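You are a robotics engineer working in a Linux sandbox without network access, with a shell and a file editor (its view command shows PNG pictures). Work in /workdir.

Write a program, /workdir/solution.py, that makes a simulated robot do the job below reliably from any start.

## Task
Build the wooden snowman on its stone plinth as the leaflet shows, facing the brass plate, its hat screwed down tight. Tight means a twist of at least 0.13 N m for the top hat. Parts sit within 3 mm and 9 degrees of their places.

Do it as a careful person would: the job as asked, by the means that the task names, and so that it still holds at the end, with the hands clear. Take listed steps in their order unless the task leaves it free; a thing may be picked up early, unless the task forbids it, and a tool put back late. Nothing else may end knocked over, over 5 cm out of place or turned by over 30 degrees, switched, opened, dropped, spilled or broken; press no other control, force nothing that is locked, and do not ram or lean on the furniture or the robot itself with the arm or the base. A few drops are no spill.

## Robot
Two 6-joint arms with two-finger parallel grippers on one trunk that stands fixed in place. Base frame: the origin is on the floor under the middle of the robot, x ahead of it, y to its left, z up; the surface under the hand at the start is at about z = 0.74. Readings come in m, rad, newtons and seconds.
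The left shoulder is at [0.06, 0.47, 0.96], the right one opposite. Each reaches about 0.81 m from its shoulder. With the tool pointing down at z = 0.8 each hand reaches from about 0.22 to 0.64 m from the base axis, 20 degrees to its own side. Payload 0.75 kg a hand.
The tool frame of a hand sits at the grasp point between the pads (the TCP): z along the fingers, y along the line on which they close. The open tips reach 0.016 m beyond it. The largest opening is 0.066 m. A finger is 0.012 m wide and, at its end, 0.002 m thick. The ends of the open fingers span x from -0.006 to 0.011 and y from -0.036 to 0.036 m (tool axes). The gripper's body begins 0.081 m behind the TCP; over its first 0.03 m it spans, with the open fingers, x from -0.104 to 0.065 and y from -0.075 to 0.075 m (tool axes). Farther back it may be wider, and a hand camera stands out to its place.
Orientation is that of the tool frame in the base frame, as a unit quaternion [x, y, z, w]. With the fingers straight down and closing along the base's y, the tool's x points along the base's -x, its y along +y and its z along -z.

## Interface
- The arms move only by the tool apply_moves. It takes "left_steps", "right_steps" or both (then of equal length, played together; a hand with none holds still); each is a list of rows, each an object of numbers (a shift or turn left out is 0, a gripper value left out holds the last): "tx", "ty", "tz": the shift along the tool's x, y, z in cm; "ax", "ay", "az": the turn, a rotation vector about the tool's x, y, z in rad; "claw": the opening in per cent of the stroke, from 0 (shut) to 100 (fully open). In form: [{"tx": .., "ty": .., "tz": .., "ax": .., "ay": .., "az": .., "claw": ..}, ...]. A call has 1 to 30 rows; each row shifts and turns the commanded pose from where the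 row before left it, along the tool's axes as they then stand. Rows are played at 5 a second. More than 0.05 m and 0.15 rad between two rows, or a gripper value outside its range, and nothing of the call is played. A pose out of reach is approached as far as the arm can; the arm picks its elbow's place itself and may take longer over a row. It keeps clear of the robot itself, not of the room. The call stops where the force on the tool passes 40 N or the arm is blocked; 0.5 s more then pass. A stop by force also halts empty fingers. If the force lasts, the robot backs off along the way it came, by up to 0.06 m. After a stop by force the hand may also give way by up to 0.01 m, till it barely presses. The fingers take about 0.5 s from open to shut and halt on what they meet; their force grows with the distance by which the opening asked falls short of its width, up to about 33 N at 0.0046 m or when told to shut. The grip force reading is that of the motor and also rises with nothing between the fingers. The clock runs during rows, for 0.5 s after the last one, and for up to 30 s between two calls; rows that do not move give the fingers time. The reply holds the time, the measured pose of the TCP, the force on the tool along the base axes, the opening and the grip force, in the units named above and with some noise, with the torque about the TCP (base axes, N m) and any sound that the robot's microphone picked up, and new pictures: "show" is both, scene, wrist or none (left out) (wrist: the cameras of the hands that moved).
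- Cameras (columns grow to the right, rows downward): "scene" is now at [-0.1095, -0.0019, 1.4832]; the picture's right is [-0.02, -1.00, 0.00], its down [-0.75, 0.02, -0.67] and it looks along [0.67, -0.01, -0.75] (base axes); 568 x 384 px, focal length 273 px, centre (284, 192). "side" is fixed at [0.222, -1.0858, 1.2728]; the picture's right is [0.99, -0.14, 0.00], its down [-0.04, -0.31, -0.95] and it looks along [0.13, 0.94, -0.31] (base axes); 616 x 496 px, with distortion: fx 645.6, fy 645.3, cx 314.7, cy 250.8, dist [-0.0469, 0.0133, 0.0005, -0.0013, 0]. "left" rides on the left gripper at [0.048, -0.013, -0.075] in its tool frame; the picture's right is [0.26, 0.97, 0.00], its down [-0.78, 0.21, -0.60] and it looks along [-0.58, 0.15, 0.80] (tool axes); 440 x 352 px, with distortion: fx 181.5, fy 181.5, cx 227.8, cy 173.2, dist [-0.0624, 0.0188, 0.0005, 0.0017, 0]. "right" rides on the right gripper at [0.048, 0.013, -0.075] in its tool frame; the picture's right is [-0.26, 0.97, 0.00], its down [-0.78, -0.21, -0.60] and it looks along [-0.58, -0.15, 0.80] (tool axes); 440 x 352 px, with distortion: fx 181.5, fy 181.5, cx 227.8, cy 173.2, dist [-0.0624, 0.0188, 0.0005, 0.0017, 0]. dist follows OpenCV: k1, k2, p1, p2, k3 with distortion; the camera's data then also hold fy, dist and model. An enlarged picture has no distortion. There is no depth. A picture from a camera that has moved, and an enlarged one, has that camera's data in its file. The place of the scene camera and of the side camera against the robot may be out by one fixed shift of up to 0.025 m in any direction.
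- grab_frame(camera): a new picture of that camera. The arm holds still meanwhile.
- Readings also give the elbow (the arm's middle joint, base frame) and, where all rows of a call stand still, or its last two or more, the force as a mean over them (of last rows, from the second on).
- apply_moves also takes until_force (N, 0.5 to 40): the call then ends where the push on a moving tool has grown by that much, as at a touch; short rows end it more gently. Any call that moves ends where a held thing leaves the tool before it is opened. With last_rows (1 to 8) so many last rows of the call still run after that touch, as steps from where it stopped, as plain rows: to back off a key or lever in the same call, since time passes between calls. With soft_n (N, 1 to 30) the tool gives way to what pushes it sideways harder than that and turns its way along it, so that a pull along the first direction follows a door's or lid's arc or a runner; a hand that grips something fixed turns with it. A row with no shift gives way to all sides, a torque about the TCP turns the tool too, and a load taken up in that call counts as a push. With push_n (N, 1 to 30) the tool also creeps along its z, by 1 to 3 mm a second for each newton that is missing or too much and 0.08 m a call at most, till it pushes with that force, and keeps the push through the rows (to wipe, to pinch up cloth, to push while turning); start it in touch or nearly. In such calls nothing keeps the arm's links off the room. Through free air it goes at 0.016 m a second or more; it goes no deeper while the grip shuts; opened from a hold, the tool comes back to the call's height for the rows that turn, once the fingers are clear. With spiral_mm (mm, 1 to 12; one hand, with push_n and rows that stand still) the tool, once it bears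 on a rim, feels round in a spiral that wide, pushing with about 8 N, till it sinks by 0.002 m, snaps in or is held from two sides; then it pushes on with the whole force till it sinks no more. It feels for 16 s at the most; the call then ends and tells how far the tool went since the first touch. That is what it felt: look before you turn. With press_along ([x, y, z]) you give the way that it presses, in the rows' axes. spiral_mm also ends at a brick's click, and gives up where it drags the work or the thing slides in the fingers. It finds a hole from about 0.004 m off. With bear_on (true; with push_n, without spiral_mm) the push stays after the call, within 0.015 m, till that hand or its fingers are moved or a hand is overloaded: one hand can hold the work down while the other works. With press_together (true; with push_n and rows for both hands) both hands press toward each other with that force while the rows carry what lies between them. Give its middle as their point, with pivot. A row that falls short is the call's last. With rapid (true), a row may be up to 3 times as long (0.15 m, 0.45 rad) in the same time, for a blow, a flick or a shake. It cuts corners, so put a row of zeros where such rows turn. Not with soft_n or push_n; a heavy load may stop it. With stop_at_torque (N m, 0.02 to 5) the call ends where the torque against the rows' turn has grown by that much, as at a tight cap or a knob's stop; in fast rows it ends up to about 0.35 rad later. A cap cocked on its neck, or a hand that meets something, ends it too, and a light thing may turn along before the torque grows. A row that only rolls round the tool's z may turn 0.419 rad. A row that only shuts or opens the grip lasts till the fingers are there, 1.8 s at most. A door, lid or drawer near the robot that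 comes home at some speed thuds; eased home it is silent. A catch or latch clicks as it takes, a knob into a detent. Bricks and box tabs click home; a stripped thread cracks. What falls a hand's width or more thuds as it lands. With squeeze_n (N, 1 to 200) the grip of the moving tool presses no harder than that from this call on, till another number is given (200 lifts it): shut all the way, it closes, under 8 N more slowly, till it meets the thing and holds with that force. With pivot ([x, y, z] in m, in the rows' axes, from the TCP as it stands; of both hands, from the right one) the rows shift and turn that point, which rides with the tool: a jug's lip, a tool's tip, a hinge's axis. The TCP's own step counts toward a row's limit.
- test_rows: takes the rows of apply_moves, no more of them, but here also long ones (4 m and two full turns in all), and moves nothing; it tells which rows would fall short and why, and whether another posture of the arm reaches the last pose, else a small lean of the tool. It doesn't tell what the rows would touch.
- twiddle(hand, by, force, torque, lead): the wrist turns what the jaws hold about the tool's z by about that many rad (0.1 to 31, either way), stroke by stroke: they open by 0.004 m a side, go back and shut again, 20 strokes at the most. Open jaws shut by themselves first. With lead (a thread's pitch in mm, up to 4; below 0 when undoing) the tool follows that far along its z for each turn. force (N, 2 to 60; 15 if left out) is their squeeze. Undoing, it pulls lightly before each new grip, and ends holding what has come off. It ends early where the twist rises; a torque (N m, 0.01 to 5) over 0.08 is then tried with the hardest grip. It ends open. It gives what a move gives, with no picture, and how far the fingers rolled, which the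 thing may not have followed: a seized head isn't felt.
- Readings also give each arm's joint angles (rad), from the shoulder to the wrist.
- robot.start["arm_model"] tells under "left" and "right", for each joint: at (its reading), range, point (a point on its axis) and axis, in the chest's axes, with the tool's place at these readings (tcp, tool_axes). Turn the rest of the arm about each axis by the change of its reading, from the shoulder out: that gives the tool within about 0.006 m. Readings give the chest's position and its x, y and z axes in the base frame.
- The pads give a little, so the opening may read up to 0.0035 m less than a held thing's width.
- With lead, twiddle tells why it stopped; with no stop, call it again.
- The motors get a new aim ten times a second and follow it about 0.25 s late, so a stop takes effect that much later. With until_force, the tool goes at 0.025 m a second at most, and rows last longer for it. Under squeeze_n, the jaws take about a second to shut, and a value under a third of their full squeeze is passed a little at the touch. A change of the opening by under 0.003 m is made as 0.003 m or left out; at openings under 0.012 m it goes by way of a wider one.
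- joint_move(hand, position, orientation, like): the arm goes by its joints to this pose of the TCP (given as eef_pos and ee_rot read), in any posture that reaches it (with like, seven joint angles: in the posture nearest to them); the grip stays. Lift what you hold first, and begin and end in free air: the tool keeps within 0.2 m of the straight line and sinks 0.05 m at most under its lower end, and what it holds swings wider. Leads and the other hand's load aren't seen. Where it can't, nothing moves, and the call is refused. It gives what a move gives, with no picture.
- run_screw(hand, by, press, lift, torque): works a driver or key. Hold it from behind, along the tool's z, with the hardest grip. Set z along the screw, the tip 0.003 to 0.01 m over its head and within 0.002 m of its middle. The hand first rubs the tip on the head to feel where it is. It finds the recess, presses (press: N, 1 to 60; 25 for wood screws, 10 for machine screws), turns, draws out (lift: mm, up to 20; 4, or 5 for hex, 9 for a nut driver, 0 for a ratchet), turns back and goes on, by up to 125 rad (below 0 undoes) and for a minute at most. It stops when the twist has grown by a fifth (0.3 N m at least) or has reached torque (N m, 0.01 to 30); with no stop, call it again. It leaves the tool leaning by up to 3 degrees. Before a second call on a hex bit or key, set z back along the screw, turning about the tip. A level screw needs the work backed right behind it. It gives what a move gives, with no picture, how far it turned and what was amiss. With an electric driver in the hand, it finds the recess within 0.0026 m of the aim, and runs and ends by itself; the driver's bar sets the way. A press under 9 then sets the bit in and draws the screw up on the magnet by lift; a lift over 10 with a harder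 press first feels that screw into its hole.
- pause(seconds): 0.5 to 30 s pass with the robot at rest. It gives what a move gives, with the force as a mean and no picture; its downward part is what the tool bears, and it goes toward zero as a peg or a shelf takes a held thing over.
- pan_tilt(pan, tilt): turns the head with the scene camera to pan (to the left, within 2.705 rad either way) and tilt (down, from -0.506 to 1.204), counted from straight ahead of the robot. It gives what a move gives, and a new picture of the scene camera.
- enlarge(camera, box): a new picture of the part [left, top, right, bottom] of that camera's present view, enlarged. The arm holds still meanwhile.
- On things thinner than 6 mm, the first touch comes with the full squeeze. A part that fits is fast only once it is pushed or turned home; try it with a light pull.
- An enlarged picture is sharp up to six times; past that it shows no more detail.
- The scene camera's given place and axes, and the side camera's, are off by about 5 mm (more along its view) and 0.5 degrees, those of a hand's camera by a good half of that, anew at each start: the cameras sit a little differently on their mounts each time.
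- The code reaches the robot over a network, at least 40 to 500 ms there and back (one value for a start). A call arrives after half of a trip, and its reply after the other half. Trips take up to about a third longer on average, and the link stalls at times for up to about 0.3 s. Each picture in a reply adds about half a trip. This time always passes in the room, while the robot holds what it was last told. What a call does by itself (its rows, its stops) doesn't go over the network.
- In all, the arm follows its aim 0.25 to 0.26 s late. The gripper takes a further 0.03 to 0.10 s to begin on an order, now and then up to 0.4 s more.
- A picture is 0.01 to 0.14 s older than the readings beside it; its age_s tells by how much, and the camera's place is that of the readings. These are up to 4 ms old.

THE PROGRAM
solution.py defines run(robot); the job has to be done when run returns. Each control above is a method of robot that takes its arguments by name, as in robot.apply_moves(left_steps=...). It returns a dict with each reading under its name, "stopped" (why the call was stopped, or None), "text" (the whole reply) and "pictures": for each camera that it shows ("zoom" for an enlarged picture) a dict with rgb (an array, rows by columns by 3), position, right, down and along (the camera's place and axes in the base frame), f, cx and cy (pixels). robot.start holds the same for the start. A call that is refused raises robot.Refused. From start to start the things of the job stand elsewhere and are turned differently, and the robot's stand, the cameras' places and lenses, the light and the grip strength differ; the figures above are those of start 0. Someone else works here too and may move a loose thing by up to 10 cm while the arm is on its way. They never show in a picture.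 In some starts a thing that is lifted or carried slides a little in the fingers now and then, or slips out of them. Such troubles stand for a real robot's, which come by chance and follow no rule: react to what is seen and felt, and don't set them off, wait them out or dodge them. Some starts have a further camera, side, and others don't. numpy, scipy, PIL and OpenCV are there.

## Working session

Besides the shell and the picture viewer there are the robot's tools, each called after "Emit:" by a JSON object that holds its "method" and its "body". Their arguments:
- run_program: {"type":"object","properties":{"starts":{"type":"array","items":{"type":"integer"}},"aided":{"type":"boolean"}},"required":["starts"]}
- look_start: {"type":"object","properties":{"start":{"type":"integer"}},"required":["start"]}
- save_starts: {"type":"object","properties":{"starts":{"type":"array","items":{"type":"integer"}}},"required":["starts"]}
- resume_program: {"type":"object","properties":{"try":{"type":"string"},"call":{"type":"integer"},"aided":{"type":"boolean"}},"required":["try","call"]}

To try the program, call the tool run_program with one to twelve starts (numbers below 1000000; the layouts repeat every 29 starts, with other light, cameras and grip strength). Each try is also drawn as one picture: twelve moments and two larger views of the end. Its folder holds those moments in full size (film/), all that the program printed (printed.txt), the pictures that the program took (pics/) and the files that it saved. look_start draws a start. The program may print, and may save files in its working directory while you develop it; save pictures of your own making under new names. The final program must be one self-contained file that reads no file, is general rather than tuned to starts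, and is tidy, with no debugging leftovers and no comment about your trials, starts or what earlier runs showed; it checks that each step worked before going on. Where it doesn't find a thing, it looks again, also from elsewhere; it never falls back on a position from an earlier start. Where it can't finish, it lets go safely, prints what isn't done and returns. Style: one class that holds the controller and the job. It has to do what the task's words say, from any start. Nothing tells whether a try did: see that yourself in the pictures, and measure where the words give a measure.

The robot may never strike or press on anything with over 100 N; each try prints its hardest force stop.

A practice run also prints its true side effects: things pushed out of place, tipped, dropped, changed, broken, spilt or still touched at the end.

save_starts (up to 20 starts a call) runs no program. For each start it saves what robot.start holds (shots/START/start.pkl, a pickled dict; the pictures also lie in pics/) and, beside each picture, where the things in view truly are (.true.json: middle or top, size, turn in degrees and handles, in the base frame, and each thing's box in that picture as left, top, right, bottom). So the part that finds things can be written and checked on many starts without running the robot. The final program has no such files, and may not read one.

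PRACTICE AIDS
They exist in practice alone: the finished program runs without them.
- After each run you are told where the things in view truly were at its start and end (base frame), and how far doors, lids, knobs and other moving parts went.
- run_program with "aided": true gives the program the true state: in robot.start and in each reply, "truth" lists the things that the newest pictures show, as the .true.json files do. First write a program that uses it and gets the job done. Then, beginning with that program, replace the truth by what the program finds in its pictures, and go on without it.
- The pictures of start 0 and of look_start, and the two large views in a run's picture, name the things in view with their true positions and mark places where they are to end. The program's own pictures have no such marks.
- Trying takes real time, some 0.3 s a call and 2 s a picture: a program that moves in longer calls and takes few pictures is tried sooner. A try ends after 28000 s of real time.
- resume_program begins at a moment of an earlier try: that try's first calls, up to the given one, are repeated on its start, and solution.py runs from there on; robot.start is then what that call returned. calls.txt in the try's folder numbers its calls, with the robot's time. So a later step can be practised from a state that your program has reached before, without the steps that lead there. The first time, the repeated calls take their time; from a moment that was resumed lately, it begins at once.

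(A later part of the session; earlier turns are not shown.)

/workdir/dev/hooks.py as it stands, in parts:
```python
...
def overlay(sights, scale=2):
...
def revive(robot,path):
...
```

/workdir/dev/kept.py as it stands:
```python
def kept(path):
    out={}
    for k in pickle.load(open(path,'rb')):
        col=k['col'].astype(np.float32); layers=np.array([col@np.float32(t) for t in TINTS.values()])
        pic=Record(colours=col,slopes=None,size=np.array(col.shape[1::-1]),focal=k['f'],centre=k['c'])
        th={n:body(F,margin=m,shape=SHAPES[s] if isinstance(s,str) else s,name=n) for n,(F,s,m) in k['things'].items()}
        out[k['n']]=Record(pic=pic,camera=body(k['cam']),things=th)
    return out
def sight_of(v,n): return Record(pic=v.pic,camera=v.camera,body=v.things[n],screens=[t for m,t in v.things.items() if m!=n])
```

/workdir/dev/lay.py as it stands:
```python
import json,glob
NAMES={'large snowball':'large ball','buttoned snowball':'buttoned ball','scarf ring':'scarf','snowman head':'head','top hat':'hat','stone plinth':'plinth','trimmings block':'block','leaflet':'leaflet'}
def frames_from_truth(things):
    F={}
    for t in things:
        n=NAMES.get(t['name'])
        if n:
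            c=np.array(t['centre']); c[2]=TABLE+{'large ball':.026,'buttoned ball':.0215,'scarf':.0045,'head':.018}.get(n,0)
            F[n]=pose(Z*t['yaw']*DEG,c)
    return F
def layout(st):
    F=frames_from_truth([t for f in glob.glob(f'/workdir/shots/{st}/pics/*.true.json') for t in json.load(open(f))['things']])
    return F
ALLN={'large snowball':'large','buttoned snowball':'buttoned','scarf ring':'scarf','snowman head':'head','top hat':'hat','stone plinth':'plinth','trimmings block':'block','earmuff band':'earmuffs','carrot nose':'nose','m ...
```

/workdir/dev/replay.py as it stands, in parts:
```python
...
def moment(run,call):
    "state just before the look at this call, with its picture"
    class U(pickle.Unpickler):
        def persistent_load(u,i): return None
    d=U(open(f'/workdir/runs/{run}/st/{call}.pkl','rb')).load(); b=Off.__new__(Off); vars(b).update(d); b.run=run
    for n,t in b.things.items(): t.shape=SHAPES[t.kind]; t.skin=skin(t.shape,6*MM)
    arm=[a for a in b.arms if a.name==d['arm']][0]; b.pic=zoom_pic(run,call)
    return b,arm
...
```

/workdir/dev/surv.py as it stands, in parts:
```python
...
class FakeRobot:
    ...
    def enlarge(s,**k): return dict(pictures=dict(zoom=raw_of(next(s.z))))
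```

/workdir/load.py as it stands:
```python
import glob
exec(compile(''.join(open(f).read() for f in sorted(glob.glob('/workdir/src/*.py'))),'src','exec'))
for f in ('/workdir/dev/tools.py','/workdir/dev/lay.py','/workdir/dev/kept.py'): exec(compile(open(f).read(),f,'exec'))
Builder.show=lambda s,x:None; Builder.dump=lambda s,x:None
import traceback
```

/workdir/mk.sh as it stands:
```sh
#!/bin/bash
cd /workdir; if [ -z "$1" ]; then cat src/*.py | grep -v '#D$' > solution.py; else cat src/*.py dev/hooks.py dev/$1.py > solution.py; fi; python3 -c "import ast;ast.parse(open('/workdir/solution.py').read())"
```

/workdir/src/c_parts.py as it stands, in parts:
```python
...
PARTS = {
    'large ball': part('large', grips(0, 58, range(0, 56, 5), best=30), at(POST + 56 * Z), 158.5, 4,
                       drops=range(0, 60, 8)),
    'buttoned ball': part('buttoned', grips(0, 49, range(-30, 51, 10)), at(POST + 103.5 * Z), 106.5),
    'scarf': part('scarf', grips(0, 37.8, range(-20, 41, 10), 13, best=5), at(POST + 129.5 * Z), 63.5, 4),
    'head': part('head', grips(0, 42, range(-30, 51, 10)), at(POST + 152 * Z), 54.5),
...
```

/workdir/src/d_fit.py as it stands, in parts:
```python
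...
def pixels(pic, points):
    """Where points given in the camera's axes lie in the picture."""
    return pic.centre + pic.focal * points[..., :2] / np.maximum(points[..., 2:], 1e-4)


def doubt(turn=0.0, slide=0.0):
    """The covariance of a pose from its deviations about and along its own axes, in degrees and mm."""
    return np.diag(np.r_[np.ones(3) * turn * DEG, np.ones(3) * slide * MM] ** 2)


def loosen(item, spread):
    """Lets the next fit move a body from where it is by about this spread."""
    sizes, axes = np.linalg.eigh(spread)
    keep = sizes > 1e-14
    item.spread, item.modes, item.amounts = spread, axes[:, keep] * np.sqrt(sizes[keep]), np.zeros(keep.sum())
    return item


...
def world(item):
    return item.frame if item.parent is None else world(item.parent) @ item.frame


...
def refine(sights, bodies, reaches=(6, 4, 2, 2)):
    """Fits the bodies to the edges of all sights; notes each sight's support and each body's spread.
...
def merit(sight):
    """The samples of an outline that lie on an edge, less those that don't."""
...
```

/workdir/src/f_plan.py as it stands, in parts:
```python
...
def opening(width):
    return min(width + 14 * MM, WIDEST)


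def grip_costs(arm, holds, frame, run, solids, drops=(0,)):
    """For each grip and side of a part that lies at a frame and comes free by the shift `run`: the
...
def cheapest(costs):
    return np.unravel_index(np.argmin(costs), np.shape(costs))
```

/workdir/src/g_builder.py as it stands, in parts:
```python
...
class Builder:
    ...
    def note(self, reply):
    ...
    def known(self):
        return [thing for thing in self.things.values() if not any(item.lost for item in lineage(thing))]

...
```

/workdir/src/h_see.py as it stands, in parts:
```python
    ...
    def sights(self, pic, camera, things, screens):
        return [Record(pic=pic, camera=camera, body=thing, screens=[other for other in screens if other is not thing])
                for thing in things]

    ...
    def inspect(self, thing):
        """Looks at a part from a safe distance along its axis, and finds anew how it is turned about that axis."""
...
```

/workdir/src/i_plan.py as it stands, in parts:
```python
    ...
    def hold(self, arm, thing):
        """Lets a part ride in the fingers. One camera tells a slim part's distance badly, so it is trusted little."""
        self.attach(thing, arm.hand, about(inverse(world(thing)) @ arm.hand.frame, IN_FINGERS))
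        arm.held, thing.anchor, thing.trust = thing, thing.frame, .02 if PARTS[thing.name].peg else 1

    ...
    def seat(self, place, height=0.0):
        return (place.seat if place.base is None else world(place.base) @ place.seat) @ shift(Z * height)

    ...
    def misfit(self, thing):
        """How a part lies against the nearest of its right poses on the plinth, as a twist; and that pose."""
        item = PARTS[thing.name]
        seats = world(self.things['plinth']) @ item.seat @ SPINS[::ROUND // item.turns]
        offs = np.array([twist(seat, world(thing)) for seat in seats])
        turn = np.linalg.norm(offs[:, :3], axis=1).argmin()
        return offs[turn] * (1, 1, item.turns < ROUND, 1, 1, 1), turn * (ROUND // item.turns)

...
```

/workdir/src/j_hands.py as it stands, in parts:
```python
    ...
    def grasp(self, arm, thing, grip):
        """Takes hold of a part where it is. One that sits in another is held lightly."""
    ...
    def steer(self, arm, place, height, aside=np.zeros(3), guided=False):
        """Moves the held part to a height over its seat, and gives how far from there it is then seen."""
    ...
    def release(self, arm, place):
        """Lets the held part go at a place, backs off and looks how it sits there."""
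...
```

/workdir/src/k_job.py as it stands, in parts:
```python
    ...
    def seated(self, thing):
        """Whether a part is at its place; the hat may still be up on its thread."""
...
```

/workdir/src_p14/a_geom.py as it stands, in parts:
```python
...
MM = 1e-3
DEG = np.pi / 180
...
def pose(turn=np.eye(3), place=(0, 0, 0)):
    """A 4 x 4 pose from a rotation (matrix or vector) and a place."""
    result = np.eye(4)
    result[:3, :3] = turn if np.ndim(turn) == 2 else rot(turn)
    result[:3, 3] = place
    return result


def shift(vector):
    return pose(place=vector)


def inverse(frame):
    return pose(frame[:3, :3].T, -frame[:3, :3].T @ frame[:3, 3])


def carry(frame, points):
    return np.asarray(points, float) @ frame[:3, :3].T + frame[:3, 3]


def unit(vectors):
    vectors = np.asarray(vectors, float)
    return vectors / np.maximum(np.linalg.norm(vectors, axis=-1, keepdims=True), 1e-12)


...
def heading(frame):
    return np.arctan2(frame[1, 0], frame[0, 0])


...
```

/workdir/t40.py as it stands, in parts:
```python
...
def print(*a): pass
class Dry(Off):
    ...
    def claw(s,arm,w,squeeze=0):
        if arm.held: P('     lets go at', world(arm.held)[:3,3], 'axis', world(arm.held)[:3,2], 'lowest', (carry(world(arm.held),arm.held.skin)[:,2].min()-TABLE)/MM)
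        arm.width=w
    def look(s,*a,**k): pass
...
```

```bash
cd /workdir && cat runs/039_start34/log.txt | awk '/===== tree/{p=1} p' | awk '/^left/{q=1} q' | grep -v -e '   joints' | cut -c1-190 | head -50; grep -n -e "inspect right arm" -e "MISFIT right arm" runs/039_start34/log.txt
```

```text
left [-0.12  0.04 -0.03  0.01 -0.01  1.22]
MISFIT tree [-0.12  0.04 -0.    0.01 -0.01  1.22]
  [392 c1012] block:26/1.00 plinth:119/0.97 largeb:38/0.92 button:37/0.84 scarf:17/0.65 head:29/1.00 nose:23/0.65 leftar:21/1.00 earmuf:22/0.95 hat:26/0.92 tree:60/0.85 broom:44/0.98 [ 0.02 
  [393 c1013] plinth:94/1.00 largeb:82/1.00 button:107/0.94 scarf:48/0.52 head:79/0.96 nose:63/0.49 leftar:58/0.93 earmuf:61/0.97 hat:23/0.96 tree:34/1.00 broom:145/0.96 [-0.   -0.01 -0.04 -
inspect left arm [-0.04 -0.16 -6.25  0.14 -0.03  0.18] 0.9853492240546422
MISFIT left arm [ -1.22   3.5  -13.    -0.7   -0.21   1.36]
===== left arm c 1013 t 
MISFIT left arm [ -1.22   3.5  -13.    -0.7   -0.21   1.36]
  [394 c1016] plinth:24/1.00 largeb:35/0.86 button:52/0.87 scarf:13/0.77 head:11/0.73 nose:22/0.68 leftar:46/0.89 hat:18/1.00 tree:41/0.98 broom:50/0.96 [ 0.15  0.1   0.09 -0.3   0.24  0.19]
approach [ 0.52  0.12 -0.13  0.96 -0.09  0.23]
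  [395 c1018] plinth:23/1.00 largeb:35/0.91 button:65/0.80 scarf:17/0.65 nose:19/0.74 leftar:54/0.83 hat:22/0.95 tree:44/0.86 broom:68/0.96 [ 0.08 -0.1  -0.07 -0.18 -0.91 -0.55]
  [396 c1020] plinth:21/1.00 largeb:36/0.97 button:74/0.84 scarf:14/0.50 nose:18/0.94 leftar:63/0.83 hat:17/0.76 tree:46/0.93 broom:75/0.99 [-0.01 -0.05 -0.04  0.33  0.38 -0.11]
  [397 c1022] plinth:23/1.00 largeb:41/0.95 button:70/0.83 scarf:16/0.69 nose:16/0.88 leftar:74/0.85 hat:18/0.83 tree:49/0.94 broom:77/0.99 [-0.02 -0.03 -0.03  0.1   0.15  0.04]
take off 2 [ 0.15 -0.08  0.05] [-0.14 -0.33 -0.2 ]
width 0.0136 0.014
  [398 c1026] largeb:32/0.91 button:137/0.93 scarf:35/0.89 nose:20/0.85 leftar:113/0.84 earmuf:16/0.00 tree:19/1.00 broom:143/0.97 [-0.01 -0.02 -0.01  0.03 -0.04  0.  ]
  [399 c1026] largeb:32/0.91 button:137/0.93 scarf:36/0.89 nose:20/0.85 leftar:113/0.84 tree:19/1.00 broom:142/0.97 [-0.01 -0.02 -0.01  0.03 -0.04  0.  ]
steer -1.0 [ 0.14 -0.07  0.21 -0.01 -0.02  2.04] [0. 0.] -0.2
      refind left arm -2.3 64.0 [-1.21 -2.36 -0.07 -0.02  1.45] False
  [400 c1028] largeb:27/1.00 button:147/0.91 scarf:33/0.82 head:10/0.80 nose:21/0.90 leftar:131/0.74 earmuf:13/0.00 tree:16/1.00 broom:147/0.98 [ 0.02 -0.02  0.09  0.07  0.22  0.28]
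steer -3.0 [-0.41 -2.4   0.42 -0.02 -0.11  1.85] [0. 0.] 0.1
  [401 c1031] largeb:13/0.92 button:141/0.92 scarf:38/0.87 head:54/0.93 nose:33/0.82 leftar:140/0.84 earmuf:53/0.47 hat:42/0.98 tree:22/0.95 broom:140/0.94 [ 0.01 -0.03  0.02 -0.24  0.01 -0.
left [-0.11  2.93  0.05 -0.3  -0.02  1.14]
MISFIT left arm [-0.22  3.49  0.28 -0.38 -0.21  1.52]
  [402 c1034] block:26/1.00 plinth:122/0.98 largeb:36/0.92 button:35/1.00 scarf:19/0.79 head:23/0.87 nose:21/0.57 leftar:20/1.00 earmuf:24/1.00 hat:31/0.81 tree:60/0.80 broom:42/0.95 [ 0.   
  [403 c1035] plinth:95/1.00 largeb:85/0.99 button:105/0.96 scarf:50/0.60 head:77/0.96 nose:62/0.61 leftar:55/1.00 earmuf:64/0.97 hat:28/0.93 tree:39/0.92 broom:142/0.98 [-0.02 -0.13 -0.07 -
inspect left arm [-0.12 -0.25  2.84 -0.01 -0.09 -0.13] 0.954643446448053
MISFIT left arm [-0.28  3.24  3.13 -0.47 -0.2   1.28]
  [404 c1040] block:62/0.89 plinth:105/0.78 largeb:33/0.88 button:37/0.78 scarf:20/0.80 head:39/0.67 nose:19/0.32 righta:21/0.86 earmuf:29/1.00 hat:62/0.79 tree:29/0.86 broom:69/0.96 [ 0.08 
  [405 c1040] block:62/0.89 plinth:105/0.78 largeb:33/0.88 button:37/0.78 scarf:20/0.80 head:38/0.66 righta:21/0.86 earmuf:29/1.00 hat:62/0.79 tree:29/0.86 broom:69/0.96 [ 0.08  0.04  0.07 -
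  [406 c1041] block:170/0.95 plinth:63/0.90 largeb:62/0.95 button:92/0.85 scarf:52/0.62 head:74/0.59 nose:43/0.51 righta:50/0.98 earmuf:70/0.96 tree:92/0.78 broom:151/0.93 [ 0.12 -0.08  0.37
inspect right arm [ 0.11  0.56 12.56  0.06  0.09 -0.01] 1.2192181368853923
MISFIT right arm [-2.41 -3.43 12.2   0.77 -0.06  0.9 ]
===== right arm c 1041 t 
MISFIT right arm [-2.41 -3.43 12.2   0.77 -0.06  0.9 ]
  [407 c1044] block:17/1.00 plinth:20/1.00 largeb:28/0.79 button:55/0.78 scarf:15/0.67 head:10/0.60 nose:25/0.48 righta:50/0.74 hat:20/0.80 tree:37/0.73 broom:96/0.95 [-0.03 -0.06  0.11  0.0
approach [-0.25  0.23 -0.05  1.33  0.21 -0.04]
  [408 c1046] block:12/1.00 plinth:20/1.00 largeb:36/0.67 button:65/0.75 scarf:15/0.60 nose:14/0.93 righta:57/0.79 earmuf:9/0.11 hat:23/0.65 tree:43/0.58 broom:112/0.87 [ 0.04 -0.11 -0.02 -1
      refind hat 3.4 3.8 [ 0.02 -0.02 -0.02 -0.02 -1.39] False
  [409 c1048] block:12/0.92 plinth:21/1.00 largeb:34/0.62 button:74/0.78 scarf:17/0.53 righta:70/0.76 hat:17/0.53 tree:43/0.56 broom:134/0.88 [ 0.02 -0.01  0.09  0.    0.17  0.13]
  [410 c1050] block:13/1.00 plinth:18/1.00 largeb:33/0.70 button:70/0.79 scarf:14/0.57 nose:11/1.00 righta:71/0.77 hat:19/0.42 tree:45/0.51 broom:130/0.89 [ 0.01 -0.02  0.02 -0.33 -0.06  0.1
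take off 2 [-0.02  0.24  0.01] [-0.28 -0.27  0.04]
width 0.0136 0.014
      refind earmuffs -1.7 -0.1 [-0.02 -0.02  0.01 -0.04 -0.01] True
  [411 c1054] block:55/0.98 largeb:31/0.94 button:143/0.83 scarf:34/0.85 nose:14/0.93 righta:114/0.82 tree:82/0.51 broom:61/0.75 [ 0.01 -0.01  0.01 -0.02  0.01 -0.13]
steer -1.0 [ 0.06  0.12  0.09 -0.    0.02  1.43] [0. 0.] -1.2
  [412 c1056] block:53/1.00 largeb:33/0.97 button:140/0.80 scarf:31/0.90 nose:9/1.00 righta:107/0.76 earmuf:14/0.21 tree:85/0.48 broom:59/0.76 [ 0.    0.01 -0.01 -0.2  -0.37  0.5 ]
steer -3.0 [ 0.09 -0.01  0.08 -0.    0.    0.42] [0. 0.] -2.4
      refind right arm 51.7 55.3 [ 0.49  0.01 -0.26  0.29  0.3 ] False
  [413 c1058] block:43/1.00 largeb:28/0.93 button:144/0.83 scarf:32/0.84 righta:114/0.76 earmuf:14/0.21 tree:80/0.53 broom:63/0.76 [-0.02 -0.   -0.02  0.19  0.07 -0.08]
560:inspect right arm [ 0.   -0.12 -0.15 -0.49  0.54  0.01] 1.9962737962614652
618:MISFIT right arm [ 0.69 -2.69  1.22  1.1  -0.14  0.56]
1136:inspect right arm [ 0.11  0.56 12.56  0.06  0.09 -0.01] 1.2192181368853923
1137:MISFIT right arm [-2.41 -3.43 12.2   0.77 -0.06  0.9 ]
1139:MISFIT right arm [-2.41 -3.43 12.2   0.77 -0.06  0.9 ]
1170:MISFIT right arm [ 0.23 -2.37  2.28  0.59 -0.24 -0.46]
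1174:inspect right arm [ 0.   -0.77  2.2  -0.01  0.38  0.61] 1.021064850340096
1175:MISFIT right arm [ 0.22 -3.15  4.49  0.5  -0.25  0.23]
1177:MISFIT right arm [ 0.22 -3.15  4.49  0.5  -0.25  0.23]
1210:MISFIT right arm [-0.32 -2.3   1.04  0.64 -0.12 -0.69]
1214:inspect right arm [ 0.07 -1.    6.74 -0.    0.43  0.72] 0.9714372813379326
1215:MISFIT right arm [-0.46 -3.27  7.73  0.51 -0.12  0.18]
1217:MISFIT right arm [-0.46 -3.27  7.73  0.51 -0.12  0.18]
1233:MISFIT right arm [ 0.12 -2.6   0.94  0.6  -0.24 -0.08]
1237:inspect right arm [-0.01 -0.5   0.85 -0.    0.12  0.3 ] 0.9068838874819393
1238:MISFIT right arm [ 0.11 -3.1   1.8   0.55 -0.24  0.27]
1252:MISFIT right arm [ 0.11 -3.1   1.8   0.55 -0.24  0.27]
1268:MISFIT right arm [ 0.11 -3.1   1.8   0.55 -0.24  0.27]
1280:MISFIT right arm [ 0.11 -3.1   1.8   0.55 -0.24  0.27]
```

```bash
cd /workdir && for d in runs/03[689]_*; do echo "$(basename $d): $(grep -e 'MISFIT left arm' -e 'MISFIT right arm' $d/log.txt | uniq | tr -d '[]' | awk '{printf "%s(%.1f,%.1f,%.0f|%.1f) ", substr($2,1,1), $4,$5,$6,$9}' | cut -c1-330)"; done; ls runs/039_start34/*.pkl runs/039_start30/*.pkl
```

```text
036_start30: l(42.0,-49.4,-73|649.2) r(-42.0,49.4,-73|-13.9) 
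036_start36: l(-0.1,3.3,-1|1.0) r(0.3,-2.9,-0|0.8) l(2.5,4.0,-12|1.1) l(-0.0,2.9,4|0.2) l(0.1,3.4,10|0.5) l(0.6,2.9,-1|0.5) l(0.7,3.1,2|0.7) r(-2.5,-3.6,11|0.8) r(-0.5,-2.8,0|0.1) r(-0.6,-3.1,-0|0.4) l(1.2,3.2,2|0.6) r(-0.6,-3.1,-0|0.4) 
036_start40: l(0.2,3.2,1|1.0) r(1.2,-2.4,1|0.3) l(2.1,4.0,3|1.0) r(0.9,-3.2,2|0.8) 
036_start41: l(-1.4,3.4,0|1.1) r(-0.5,-3.2,-2|0.7) l(1.1,3.3,11|1.7) l(0.6,3.5,0|1.2) l(0.2,3.5,-2|1.2) r(-1.3,-3.6,11|0.9) r(0.4,-3.4,-1|0.7) r(0.6,-3.3,-2|0.7) l(0.2,3.4,-2|0.9) r(0.6,-3.3,-2|0.7) 
038_start30: l(-49.6,-44.8,86|-32.2) r(49.8,44.8,86|-89.8) 
038_start32: l(-0.1,2.7,1|-0.0) r(1.1,-3.1,1|0.7) l(0.2,3.7,10|1.1) l(1.4,3.4,5|1.4) l(1.0,3.3,5|1.3) l(0.3,3.2,0|1.2) l(0.3,3.3,-1|1.1) r(0.2,-3.6,12|0.9) r(-0.6,-3.4,-2|1.0) r(-0.9,-3.3,-2|0.9) l(0.7,3.2,-1|1.0) r(-0.9,-3.3,-2|0.9) l(0.7,3.2,-1|1.0) r(-0.9,-3.3,-2|0.9) 
038_start40: l(-7.7,-59.5,14|152.7) r(8.3,60.7,14|-210.5) 
038_start43: l(-0.1,3.2,1|-0.7) r(0.6,-2.8,1|1.5) l(-0.8,4.2,11|1.2) l(-1.2,3.4,1|0.5) l(-1.1,3.4,-1|0.6) r(-1.1,-3.7,-6|1.2) r(0.5,-3.4,-1|1.1) r(0.8,-3.3,-2|1.1) l(-0.7,3.1,-1|0.3) r(0.8,-3.3,-2|1.1) l(-0.8,3.1,-1|0.4) r(0.8,-3.1,-2|1.1) 
039_start30: l(0.8,3.3,1|0.6) r(-0.8,-3.0,-0|1.2) l(1.5,3.6,10|1.0) l(2.5,3.5,-3|0.5) l(2.6,3.3,-3|0.7) r(-0.4,-3.6,-15|1.1) r(-0.1,-2.9,-0|1.4) r(0.4,-3.0,-0|1.4) l(0.9,3.1,-2|0.7) r(0.4,-3.0,-0|1.4) l(0.9,3.1,-2|0.7) r(0.4,-3.0,-0|1.4) l(0.9,3.1,-2|0.7) r(0.4,-3.0,-0|1.4) 
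039_start34: l(-0.4,3.2,-2|1.0) r(0.7,-2.7,1|0.6) l(-1.2,3.5,-13|1.4) l(-0.2,3.5,0|1.5) l(-0.3,3.2,3|1.3) r(-2.4,-3.4,12|0.9) r(0.2,-2.4,2|-0.5) r(0.2,-3.1,4|0.2) r(-0.3,-2.3,1|-0.7) r(-0.5,-3.3,8|0.2) r(0.1,-2.6,1|-0.1) r(0.1,-3.1,2|0.3) l(0.1,3.0,3|0.9) r(0.1,-3.1,2|0.3) l(0.1,3.0,3|0.9) r(0.1,-3.1,2|0.3) l(0.1,3.0,3|0.9) r(0.1,-3.1,2|0.3)
039_start40: l(-0.2,3.0,2|1.2) r(0.8,-3.2,-1|0.8) l(0.1,3.7,5|0.9) r(1.2,-3.3,-8|0.9) l(0.1,3.7,5|0.9) r(1.2,-3.3,-8|0.9) 
039_start43: l(0.5,2.9,-0|-1.0) r(0.5,-3.1,0|1.3) l(-1.8,3.5,-12|1.2) l(0.2,3.2,2|0.7) l(0.1,3.2,1|0.6) r(-0.6,-3.6,12|1.3) r(-0.7,-3.2,0|1.3) r(-0.8,-3.1,-1|1.3) l(0.8,3.2,0|0.5) r(-0.8,-3.1,-1|1.3) l(0.8,3.2,0|0.5) r(-0.8,-3.1,-1|1.3) l(0.8,3.2,0|0.5) r(-0.8,-3.1,-1|1.3) 
runs/039_start30/state_broom_c670.pkl
runs/039_start30/state_buttoned_ball_c118.pkl
runs/039_start30/state_earmuffs_c432.pkl
runs/039_start30/state_hat_c554.pkl
runs/039_start30/state_head_c263.pkl
runs/039_start30/state_large_ball_c72.pkl
runs/039_start30/state_left_arm_c351.pkl
runs/039_start30/state_nose_c303.pkl
runs/039_start30/state_prep_c27.pkl
runs/039_start30/state_right_arm_c394.pkl
runs/039_start30/state_scarf_c196.pkl
runs/039_start30/state_tree_c721.pkl
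runs/039_start34/state_broom_c932.pkl
runs/039_start34/state_buttoned_ball_c340.pkl
runs/039_start34/state_earmuffs_c612.pkl
runs/039_start34/state_hat_c875.pkl
runs/039_start34/state_head_c415.pkl
runs/039_start34/state_large_ball_c304.pkl
runs/039_start34/state_left_arm_c516.pkl
runs/039_start34/state_nose_c459.pkl
runs/039_start34/state_prep_c29.pkl
runs/039_start34/state_right_arm_c562.pkl
runs/039_start34/state_scarf_c378.pkl
runs/039_start34/state_tree_c1009.pkl
runs/039_start34/state_trouble_c100.pkl
runs/039_start34/state_trouble_c184.pkl
runs/039_start34/state_trouble_c210.pkl
runs/039_start34/state_trouble_c643.pkl
runs/039_start34/state_trouble_c791.pkl
```

```bash
cd /workdir && cat > dev/e14.py <<'EOF'
def run(robot):
    b=revive(robot,'/workdir/runs/039_start30/state_right_arm_c394.pkl')
    def truth(tag):
        r=b.robot.enlarge(camera='scene',box=[230,90,420,230]); T=r.get('truth') or []
        T=T['things'] if isinstance(T,dict) else T
        print('TRUTH',tag,[(t['name'][:6],t.get('centre'),t.get('yaw'),t.get('size')) for t in T if t['name'] in('mitten arm',)],[t['yaw'] for t in T if t['name'][:6] in('button','stone ')])
    def wait(tag,n=2,sec=10):
        for i in range(n):
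            truth(f'{tag} +{i*sec}s'); b.note(b.robot.pause(seconds=sec))
    def twistit(thing,roll,firm=False,push=1):
        holds, solids, goal = PARTS[thing.name].grips, b.solids(but=thing), b.goal(thing)
        place = Record(base=goal.base, seat=goal.seat @ pose(Z*roll*DEG), entry=goal.entry, drop=0.0)
        costs = [grip_costs(arm, holds, world(thing), Z * 0, solids)[0] + [hold.costs for hold in holds]
                 + grip_costs(arm, holds, b.seat(place), Z * 0, solids)[0] for arm in b.arms]
        which, row, spin = cheapest(costs); arm = b.arms[which]
        b.grasp(arm, thing, Record(tool=holds[row].tools[spin], width=holds[row].width))
        if firm: b.claw(arm,0)
        b.steer(arm,place,-1*MM,guided=True); b.steer(arm,place,-push*MM,guided=True)
        print('force',b.robot.last.get('text'))
        truth(f'held at {roll}')
        b.release(arm, place); wait(f'rel {roll}',3); thing.spread=thing.spread+doubt(8*Z); b.inspect(thing); b.seated(thing)
    try:
        wait('rest',4,20)
        t=b.things['right arm']
        for roll in (5,-5,18,28,0):
            twistit(t,roll)
        twistit(t,0,True,8)
        twistit(t,5,True,8)
        wait('end',3,30)
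    except Exception: print(traceback.format_exc())
EOF
./mk.sh e14
```

```text
(no output)
```

Emit:
{"method": "resume_program", "body": {"try": "039_start30", "call": 394, "aided": true}}

```text
start 30: the program ran to its end; ended at 770 s after 37 calls; force stops 0; side effects: none; picture: runs/041_start30/film.png
truly, at the start (base frame, m): stone plinth middle [0.416, -0.114, 0.834], turned -176.0 degrees; large snowball middle [0.333, 0.01, 0.766], turned 178.0 degrees; buttoned snowball middle [0.365, 0.085, 0.762], turned -81.0 degrees; snowman head middle [0.329, 0.209, 0.758], turned 9.0 degrees; scarf ring middle [0.399, 0.188, 0.744], turned 123.0 degrees; earmuff band middle [0.446, -0.31, 0.783], turned -81.0 degrees; carrot nose middle [0.312, -0.297, 0.788], turned -81.0 degrees; mitten arm middle [0.39, -0.284, 0.784], turned -81.0 degrees; mitten arm middle [0.401, -0.353, 0.784], turned -81.0 degrees; toy broom middle [0.492, -0.268, 0.806], turned -81.0 degrees; tall fir tree middle [0.505, -0.336, 0.798], turned -81.0 degrees; top hat middle [0.496, 0.06, 0.756], turned 51.0 degrees; trimmings block middle [0.42, -0.315, 0.771], turned -81.0 degrees; big white pom-pom middle [0.53, -0.657, 0.778], turned -90.0 degrees
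truly, at the end (base frame, m): stone plinth middle [0.416, -0.114, 0.834], turned -176.0 degrees; large snowball middle [0.417, -0.128, 0.798], turned -86.0 degrees; buttoned snowball middle [0.417, -0.128, 0.846], turned -178.0 degrees; snowman head middle [0.417, -0.128, 0.894], turned -177.0 degrees; scarf ring middle [0.417, -0.128, 0.871], turned 2.0 degrees; earmuff band middle [0.446, -0.31, 0.783], turned -81.0 degrees; carrot nose middle [0.415, -0.097, 0.899], turned -175.0 degrees; mitten arm middle [0.455, -0.127, 0.866], turned 164.0 degrees; mitten arm middle [0.378, -0.129, 0.866], turned -164.0 degrees; toy broom middle [0.49, -0.267, 0.806], turned -81.0 degrees; tall fir tree middle [0.505, -0.336, 0.798], turned -81.0 degrees; top hat middle [0.496, 0.06, 0.756], turned 51.0 degrees; leaflet middle [0.683, -0.089, 0.873], turned -94.0 degrees; trimmings block middle [0.42, -0.314, 0.771], turned -81.0 degrees
```

```bash
cd /workdir; grep -v -e '^  \[' -e 'joints off' runs/041_start30/log.txt | cut -c1-260 | tail -40
```

```text
TRUTH rest +0s [('mitten', [0.456, -0.126, 0.866], 159.0, [0.014, 0.014, 0.064]), ('mitten', [0.379, -0.13, 0.866], -170.0, [0.014, 0.014, 0.064])] [-176.0, -177.0]
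TRUTH rest +20s [('mitten', [0.456, -0.126, 0.866], 159.0, [0.014, 0.014, 0.064]), ('mitten', [0.379, -0.13, 0.866], -170.0, [0.014, 0.014, 0.064])] [-176.0, -177.0]
TRUTH rest +40s [('mitten', [0.456, -0.126, 0.866], 159.0, [0.014, 0.014, 0.064]), ('mitten', [0.379, -0.13, 0.866], -170.0, [0.014, 0.014, 0.064])] [-176.0, -177.0]
TRUTH rest +60s [('mitten', [0.456, -0.126, 0.866], 159.0, [0.014, 0.014, 0.064]), ('mitten', [0.379, -0.13, 0.866], -170.0, [0.014, 0.014, 0.064])] [-176.0, -177.0]
approach [-0.32 -0.36  0.4   0.61 -0.07  0.08]
take off 1 [-0.19  0.26  0.27] [ 0.4   0.38 -0.2 ]
width 0.0137 0.014
steer -1.0 [-0.71 -0.04  0.    0.    0.    0.78] [0. 0.] -2.1
      refind right arm 71.1 74.6 [ 0.59 -0.96  0.02 -0.08 -0.22] False
steer -1.0 [ 0.13 -1.15  0.15 -0.01 -0.07  0.53] [0. 0.] -1.9
force 1.11 times; it has an f, cx and cy of its own
TRUTH held at 5 [('mitten', [0.455, -0.127, 0.867], 169.0, [0.014, 0.014, 0.064]), ('mitten', [0.378, -0.129, 0.866], -165.0, [0.014, 0.014, 0.064])] [-176.0, -178.0]
left [-0.31 -3.11  0.04  0.31 -0.05  0.82]
TRUTH rel 5 +0s [('mitten', [0.455, -0.127, 0.866], 164.0, [0.014, 0.014, 0.064]), ('mitten', [0.378, -0.129, 0.866], -164.0, [0.014, 0.014, 0.064])] [-176.0, -178.0]
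TRUTH rel 5 +10s [('mitten', [0.455, -0.127, 0.866], 164.0, [0.014, 0.014, 0.064]), ('mitten', [0.378, -0.129, 0.866], -164.0, [0.014, 0.014, 0.064])] [-176.0, -178.0]
TRUTH rel 5 +20s [('mitten', [0.455, -0.127, 0.866], 164.0, [0.014, 0.014, 0.064]), ('mitten', [0.378, -0.129, 0.866], -164.0, [0.014, 0.014, 0.064])] [-176.0, -178.0]
inspect right arm [  0.08  -0.05 -12.51   0.03  -0.23  -0.05] 1.4016064573102296
MISFIT right arm [-1.21 -3.56 -8.35  0.61  0.57  1.05]
      refind plinth 10.9 36.4 [ 0.    0.    0.08 -3.34  0.  ] False
Traceback (most recent call last):
  File "solution.py", line 2019, in run
    twistit(t,roll)
    ~~~~~~~^^^^^^^^
  File "solution.py", line 2009, in twistit
    b.grasp(arm, thing, Record(tool=holds[row].tools[spin], width=holds[row].width))
    ~~~~~~~^^^^^^^^^^^^^^^^^^^^^^^^^^^^^^^^^^^^^^^^^^^^^^^^^^^^^^^^^^^^^^^^^^^^^^^^^
  File "solution.py", line 1521, in grasp
    self.approach(arm, thing, grip)
    ~~~~~~~~~~~~~^^^^^^^^^^^^^^^^^^
  File "solution.py", line 1494, in approach
    self.look(arm, thing)
    ~~~~~~~~~^^^^^^^^^^^^
  File "solution.py", line 1135, in look
    raise Trouble(f'the {thing.name} is not where it was')
<run_path>.Trouble: the right arm is not where it was
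```

```bash
cd /workdir && cat crop.py; grep -B2 "inspect right arm" runs/039_start34/log.txt | grep -o -e '^  \[[0-9]* c[0-9]*\]' -e 'righta:[0-9/.]*' -e '^inspect.*' | paste -sd' '; cat > t42.py <<'EOF'
exec(open('/workdir/load.py').read()); exec(open('/workdir/dev/replay.py').read())
import re,builtins
P=builtins.print
def print(*a,**k): pass
run,name=sys.argv[1:3]; ims=[]
for c in map(int,sys.argv[3:]):
    b,arm=moment(run,c); t=b.things[name]; b.look(arm,t)
    s=b.sights(arm.view,arm.camera,[t],b.known()+[arm.fingers])[0]; F=t.frame; r0=b.misfit(t)[0][2]/DEG; row=[]
    for r in range(-20,21,4):
        t.frame=F@pose(Z*(r-r0)*DEG); refine([s],[loosen(t,doubt((1,1,0),.3))],(3,2)); row.append(f'{r}:{merit(s):.1f}')
    P(c,round(r0,1),' '.join(row))
    t.frame=F; im=overlay([s],4); p=pixels(s.pic,carry(inverse(world(arm.camera))@world(t),Z*.05))*4; x,y=np.clip(p.astype(int),200,9999); ims.append(cv2.resize(im[y-200:y+200,x-200:x+200],(440,440)))
cv2.imwrite('m.png',np.hstack(ims))
EOF
```

```text
# python3 crop.py run thing call... : crops of raw picture around a thing, next to overlay
exec(open('/workdir/load.py').read()); exec(open('/workdir/dev/replay.py').read())
run,name=sys.argv[1:3]; ims=[]
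R=int(os.environ.get('R',45)); S=int(400/(2*R))
for c in map(int,sys.argv[3:]):
    b,arm=moment(run,c)
    for t in b.things.values(): t.misses=0
    try: b.look(arm,b.things[name])
    except Trouble as e: print(e)
    th=b.things[name]; s=Record(pic=b.pic,camera=arm.camera,body=th,screens=[o for o in b.known()+[arm.fingers] if o is not th])
    pt=np.array(eval(os.environ['PT']))*MM if 'PT' in os.environ else th.skin.mean(0)
    p=pixels(b.pic,carry(inverse(world(arm.camera))@world(th),pt)).astype(int)
    def cr(im,k):
        im=cv2.copyMakeBorder(im,R*k,R*k,R*k,R*k,0); return im[p[1]*k:(p[1]+2*R)*k,p[0]*k:(p[0]+2*R)*k]
    raw=cv2.resize(np.clip(b.pic.colours[...,::-1],0,255).astype(np.uint8),None,fx=S,fy=S,interpolation=cv2.INTER_CUBIC)
    ims.append(np.vstack([cr(raw,S),cr(overlay([s]+[x for x in b.last if x.body is not th],S),S)]))
cv2.imwrite('/workdir/m.png',np.hstack(ims))
  [214 c519] righta:15/1.00 inspect right arm [ 0.   -0.12 -0.15 -0.49  0.54  0.01] 1.9962737962614652   [405 c1040] righta:21/0.86   [406 c1041] righta:50/0.98 inspect right arm [ 0.11  0.56 12.56  0.06  0.09 -0.01] 1.2192181368853923   [417 c1068] righta:19/1.00   [418 c1069] righta:55/1.00 inspect right arm [ 0.   -0.77  2.2  -0.01  0.38  0.61] 1.021064850340096   [430 c1098] righta:17/0.94   [431 c1099] righta:59/1.00 inspect right arm [ 0.07 -1.    6.74 -0.    0.43  0.72] 0.9714372813379326   [438 c1116] righta:21/1.00   [439 c1117] righta:56/0.98 inspect right arm [-0.01 -0.5   0.85 -0.    0.12  0.3 ] 0.9068838874819393
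```

```bash
cd /workdir && python3 t42.py 039_start34 "right arm" 1041 1069 1099 1117
```

```text
1041 11.8 -20:22.4 -16:22.8 -12:23.4 -8:24.5 -4:26.3 0:29.1 4:30.3 8:34.3 12:44.7 16:35.0 20:30.0
1069 4.3 -20:27.4 -16:30.7 -12:31.8 -8:33.5 -4:34.3 0:39.2 4:49.7 8:39.6 12:31.9 16:31.8 20:32.0
1099 7.4 -20:30.2 -16:30.2 -12:33.1 -8:36.9 -4:37.4 0:37.0 4:44.2 8:53.8 12:41.1 16:36.9 20:37.7
1117 1.7 -20:30.4 -16:32.3 -12:35.8 -8:34.7 -4:38.4 0:48.0 4:45.0 8:37.6 12:33.5 16:31.9 20:29.1
```

```bash
cd /workdir && cat > dev/e14.py <<'EOF'
def run(robot):
    b=revive(robot,'/workdir/runs/039_start30/state_right_arm_c394.pkl')
    def truth(t):
        r=b.robot.enlarge(camera='scene',box=[230,90,420,230]); T=r.get('truth') or []
        T=T['things'] if isinstance(T,dict) else T
        m=min([x for x in T if x['name']=='mitten arm'],key=lambda x:np.linalg.norm(np.array(x['centre'])-world(t)[:3,3]))
        return (m['yaw']-[x['yaw'] for x in T if x['name'][:6]=='button'][0]+180)%360-180
    def trial(thing,roll,droop=0,firm=False,push=1):
        thing.spread=thing.spread+doubt(8*Z); b.inspect(thing); row=[f'est {b.misfit(thing)[0][2]/DEG:.0f} true {truth(thing)} ->']
        holds, solids, goal = PARTS[thing.name].grips, b.solids(but=thing), b.goal(thing)
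        down, middle = -b.seat(goal)[2, :3], shift(Z * goal.entry / 2)
        place = Record(base=goal.base, seat=goal.seat @ middle @ pose(unit(np.cross(Z, down)) * droop*DEG) @ inverse(middle) @ pose(Z*roll*DEG), entry=goal.entry, drop=0.0)
        costs = [grip_costs(arm, holds, world(thing), Z * 0, solids)[0] + [hold.costs for hold in holds]
                 + grip_costs(arm, holds, b.seat(place), Z * 0, solids)[0] for arm in b.arms]
        which, row_, spin = cheapest(costs); arm = b.arms[which]
        b.grasp(arm, thing, Record(tool=holds[row_].tools[spin], width=holds[row_].width)); row.append(f'gripped {truth(thing)} closing {np.round(world(thing)[:3,:3].T@arm.hand.frame[:3,1],1)}')
        if firm: b.claw(arm,0)
        b.steer(arm,place,-1*MM,guided=True); b.steer(arm,place,-push*MM,guided=True)
        row.append(f'held {truth(thing)}')
        b.claw(arm, opening(arm.width)); row.append(f'open {truth(thing)}')
        b.release(arm, Record(**{**vars(place),'seat':goal.seat})); row.append(f'off {truth(thing)}'); b.note(b.robot.pause(seconds=30)); row.append(f'+30s {truth(thing)}')
        print('TRIAL',thing.name,roll,droop,firm,push,*row)
    for args in [(0,),(0,),(0,3),(0,3),(0,5),(8,3),(-8,3),(20,3),(0,3,True,7)]:
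        for n in ('right arm','left arm'):
            try: trial(b.things[n],*args)
            except Trouble as e:
                print('TRIAL failed',e)
                for a in b.arms:
                    if a.held: b.release(a,b.goal(a.held))
            except Exception: print(traceback.format_exc()); return
EOF
./mk.sh e14
```

```text
(no output)
```

Emit:
{"method": "resume_program", "body": {"try": "039_start30", "call": 394, "aided": true}}

```text
start 30: the program ran to its end; ended at 1742 s after 496 calls; force stops 0; side effects: none; picture: runs/042_start30/film.png
truly, at the start (base frame, m): stone plinth middle [0.416, -0.114, 0.834], turned -176.0 degrees; large snowball middle [0.333, 0.01, 0.766], turned 178.0 degrees; buttoned snowball middle [0.365, 0.085, 0.762], turned -81.0 degrees; snowman head middle [0.329, 0.209, 0.758], turned 9.0 degrees; scarf ring middle [0.399, 0.188, 0.744], turned 123.0 degrees; earmuff band middle [0.446, -0.31, 0.783], turned -81.0 degrees; carrot nose middle [0.312, -0.297, 0.788], turned -81.0 degrees; mitten arm middle [0.39, -0.284, 0.784], turned -81.0 degrees; mitten arm middle [0.401, -0.353, 0.784], turned -81.0 degrees; toy broom middle [0.492, -0.268, 0.806], turned -81.0 degrees; tall fir tree middle [0.505, -0.336, 0.798], turned -81.0 degrees; top hat middle [0.496, 0.06, 0.756], turned 51.0 degrees; trimmings block middle [0.42, -0.315, 0.771], turned -81.0 degrees; big white pom-pom middle [0.53, -0.657, 0.778], turned -90.0 degrees
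truly, at the end (base frame, m): stone plinth middle [0.416, -0.114, 0.834], turned -176.0 degrees; large snowball middle [0.417, -0.128, 0.798], turned -86.0 degrees; buttoned snowball middle [0.417, -0.128, 0.846], turned 180.0 degrees; snowman head middle [0.417, -0.128, 0.894], turned 180.0 degrees; scarf ring middle [0.417, -0.128, 0.871], turned 0.0 degrees; earmuff band middle [0.446, -0.31, 0.783], turned -81.0 degrees; carrot nose middle [0.417, -0.097, 0.899], turned -178.0 degrees; mitten arm middle [0.456, -0.129, 0.866], turned 157.0 degrees; mitten arm middle [0.378, -0.127, 0.866], turned 177.0 degrees; toy broom middle [0.49, -0.267, 0.806], turned -81.0 degrees; tall fir tree middle [0.505, -0.336, 0.798], turned -81.0 degrees; top hat middle [0.496, 0.06, 0.756], turned 51.0 degrees; trimmings block middle [0.42, -0.314, 0.771], turned -81.0 degrees; leaflet middle [0.683, -0.089, 0.873], turned -94.0 degrees
```

```bash
cd /workdir; grep -e TRIAL -e Error runs/042_start30/log.txt | cut -c1-260
```

```text
TRIAL failed the right arm is not where it was
TRIAL left arm 0 0 False 1 est 2 true 7.0 -> gripped 9.0 closing [-0.3  1.  -0. ] held 3.0 open 2.0 off 2.0 +30s 2.0
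TRIAL failed the right arm is not where it was
TRIAL left arm 0 0 False 1 est -0 true 2.0 -> gripped 4.0 closing [-0.3  1.   0. ] held 6.0 open 6.0 off 6.0 +30s 6.0
TRIAL right arm 0 3 False 1 est -13 true -24.0 -> gripped -25.0 closing [ 0.7 -0.7 -0. ] held -5.0 open -8.0 off -8.0 +30s -8.0
TRIAL left arm 0 3 False 1 est 1 true 6.0 -> gripped 5.0 closing [-0.3  1.  -0. ] held 2.0 open 1.0 off 1.0 +30s 1.0
TRIAL right arm 0 3 False 1 est -5 true -11.0 -> gripped -11.0 closing [ 0.7 -0.7 -0. ] held -5.0 open -8.0 off -8.0 +30s -8.0
TRIAL left arm 0 3 False 1 est -1 true -1.0 -> gripped 2.0 closing [-0.3  1.   0. ] held 1.0 open 1.0 off 1.0 +30s 1.0
TRIAL right arm 0 5 False 1 est -5 true -14.0 -> gripped -13.0 closing [ 0.7 -0.7 -0. ] held -5.0 open -6.0 off -6.0 +30s -6.0
TRIAL left arm 0 5 False 1 est -0 true 0.0 -> gripped -1.0 closing [-0.9  0.5  0. ] held 5.0 open 5.0 off 5.0 +30s 5.0
TRIAL right arm 8 3 False 1 est -2 true -8.0 -> gripped -8.0 closing [ 0.5 -0.9  0. ] held 12.0 open 16.0 off 17.0 +30s 17.0
TRIAL left arm 8 3 False 1 est 3 true 7.0 -> gripped 8.0 closing [-0.3  1.  -0. ] held 21.0 open 23.0 off 24.0 +30s 24.0
TRIAL right arm -8 3 False 1 est 11 true 23.0 -> gripped 22.0 closing [ 0.5 -0.9  0. ] held -22.0 open -23.0 off -24.0 +30s -24.0
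TRIAL left arm -8 3 False 1 est 12 true 24.0 -> gripped 25.0 closing [-0.5  0.9 -0. ] held -17.0 open -19.0 off -19.0 +30s -19.0
TRIAL right arm 20 3 False 1 est -10 true -24.0 -> gripped -25.0 closing [ 0.7 -0.7  0. ] held 33.0 open 32.0 off 31.0 +30s 31.0
TRIAL left arm 20 3 False 1 est -12 true -25.0 -> gripped -26.0 closing [-0.5  0.9  0. ] held 34.0 open 33.0 off 32.0 +30s 32.0
TRIAL right arm 0 3 True 7 est 13 true 25.0 -> gripped 17.0 closing [ 0.5 -0.9  0. ] held -9.0 open -13.0 off -14.0 +30s -14.0
TRIAL left arm 0 3 True 7 est 12 true 26.0 -> gripped 27.0 closing [-0.2  1.   0. ] held 7.0 open -3.0 off -3.0 +30s -3.0
```

```bash
cd /workdir && cat > t43.py <<'EOF'
exec(open('/workdir/load.py').read()); exec(open('/workdir/dev/replay.py').read())
for run in sys.argv[1:]:
    last={}; row=[]
    for c in sorted(int(os.path.basename(f)[:-4]) for f in glob.glob(f'/workdir/runs/{run}/st/*.pkl')):
        class U(pickle.Unpickler):
            def persistent_load(u,i): return None
        d=U(open(f'/workdir/runs/{run}/st/{c}.pkl','rb')).load()
        if c<34: continue
        for n in ('plinth','block'):
            F=d['things'][n].frame; v=np.r_[F[:2,3]*1e3,heading(F)/DEG]
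            if n not in last or np.abs((v-last[n]+180)%360-180).max()>2.5: row.append(f'{n[0]}@{c}:{np.rint(v).astype(int).tolist()}'); last[n]=v
    print(run,*row)
EOF
python3 t43.py 039_start30 039_start34 039_start40 039_start43 038_start32; grep -v -e '^  \[' -e 'joints off' runs/039_start30/log.txt | awk '/STROKE/{p=1} /===== broom/{exit} p' | cut -c1-100 | grep -v -e '^take' -e ^width | sed 's/   twist \(-\?[0-9]*\.[0-9][0-9]\)[0-9e-]* .*/\1/' | paste -sd' ' | fold -w 200;  grep -v -e '^  \[' -e 'joints off' runs/039_start34/log.txt | awk '/STROKE/{p=1} /===== broom/{exit} p' | cut -c1-100 | grep -v -e '^take' -e ^width | sed 's/   twist \(-\?[0-9]*\.[0-9][0-9]\)[0-9e-]* .*/\1/' | paste -sd' ' | fold -w 200
```

```text
039_start30 p@39:[415, -117, -177] b@39:[418, -318, -80] p@557:[415, -120, -179] b@695:[415, -317, -80]
039_start34 p@34:[388, 124, -81] b@34:[339, -116, -85] p@591:[390, 125, -82] p@807:[414, 122, -105] p@881:[412, 121, -107]
039_start40 p@36:[431, 42, -95] b@36:[424, -161, -80]
039_start43 p@38:[395, 73, -177] b@38:[326, -97, -95] p@135:[396, 71, 177] p@153:[396, 74, -180] p@175:[395, 74, -177] p@233:[397, 80, 178] p@276:[395, 74, -177] p@349:[396, 79, 178] p@412:[395, 75, -177] b@822:[326, -102, -93] b@892:[325, -99, -94] p@917:[394, 70, -179] p@1056:[396, 73, -177]
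038_start32 p@34:[303, 51, -108] b@34:[356, -173, -106]
STROKE 0.7203807972312646 right 0.0 5.497787143782138 approach [-0.17 -0.03 -0.47 -0.01 -0.8  -0.18] 0.06 0.04 0.07 0.07 hat [ 0.29  0.39 -0.   -0.03 -0.13  4.04] 0.08 0.06 0.06 0.05 hat [ 0.32  0.38 
-0.   -0.06 -0.15  3.24] 0.03 0.05 0.07 0.07 hat [ 0.33  0.34 -0.   -0.05 -0.17  2.49] 0.00 0.09 0.07 0.09 hat [ 0.31  0.32 -0.   -0.04 -0.18  1.6 ] 0.08 0.07 0.17 0.21    rise 0.21512066537464353 hat
 [ 0.27  0.25 -0.   -0.05 -0.18  0.84] MISFIT hat [ 0.27  0.25 -0.   -0.05 -0.18  0.84]
STROKE 0.6598307418455254 left 0.0 5.497787143782138 approach [-0.01 -0.15  0.12 -0.66  0.32  0.95] 0.03 0.07 0.05 0.11 hat [-0.24 -0.1  -0.    0.02  0.13  5.04] 0.04 0.04 0.07 -0.00 hat [-0.27 -0.01 
-0.   -0.01  0.15  4.75] 0.03 0.09 0.05 0.06 hat [-0.22  0.1  -0.   -0.02  0.15  4.23] 0.00 0.02 0.11 0.08 hat [-0.21  0.17  0.   -0.01  0.14  3.81] 0.04 0.01 0.15 0.23 hat [-0.19  0.21  0.   -0.    0
.14  3.03] 0.14 0.17 0.19 0.26 hat [-0.17  0.25  0.    0.01  0.14  2.66] 0.21 0.17 0.34 0.19 hat [-0.13  0.21 -0.    0.03  0.16  2.63] 0.22 0.33   REPLY 791 apply_moves time: 1178.0 | left_eef_pos: [0
.4158, 0.1432, 0.9482] | left_ee_rot: [0.825, Starting afresh: the left arm was stopped: stopped in row 14 (left hand): the held thing left the to        refind plinth -68.7 -49.2 [ 0.    0.   -7.57  
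7.49  0.  ] True seek plinth [0.91] MISFIT hat [-0.04  0.14 -0.    0.04  0.17  0.  ] STROKE 0.9552399283547477 left 0.0 5.497787143782138 approach [ 0.38 -0.09  0.03 -1.53 -7.01  1.26] 0.09 0.17 0.16 
0.25 hat [0.02 0.14 0.   0.08 0.21 2.76] 0.14 0.16 0.13 0.18 hat [0.01 0.1  0.   0.08 0.26 2.23] 0.11 0.21 0.02 0.24 hat [0.06 0.04 0.   0.07 0.33 1.86] 0.15 0.20 0.05 0.26 hat [ 0.09 -0.01  0.    0.0
8  0.36  1.7 ] 0.16 0.25 0.15 0.23    rise 0.4139898538801658       refind right arm 3.3 26.5 [-2.68 -0.4  -0.05  0.34 -0.23] False hat [0.18 0.04 0.   0.04 0.32 0.73] MISFIT hat [0.18 0.04 0.   0.04 
0.32 0.73]
```

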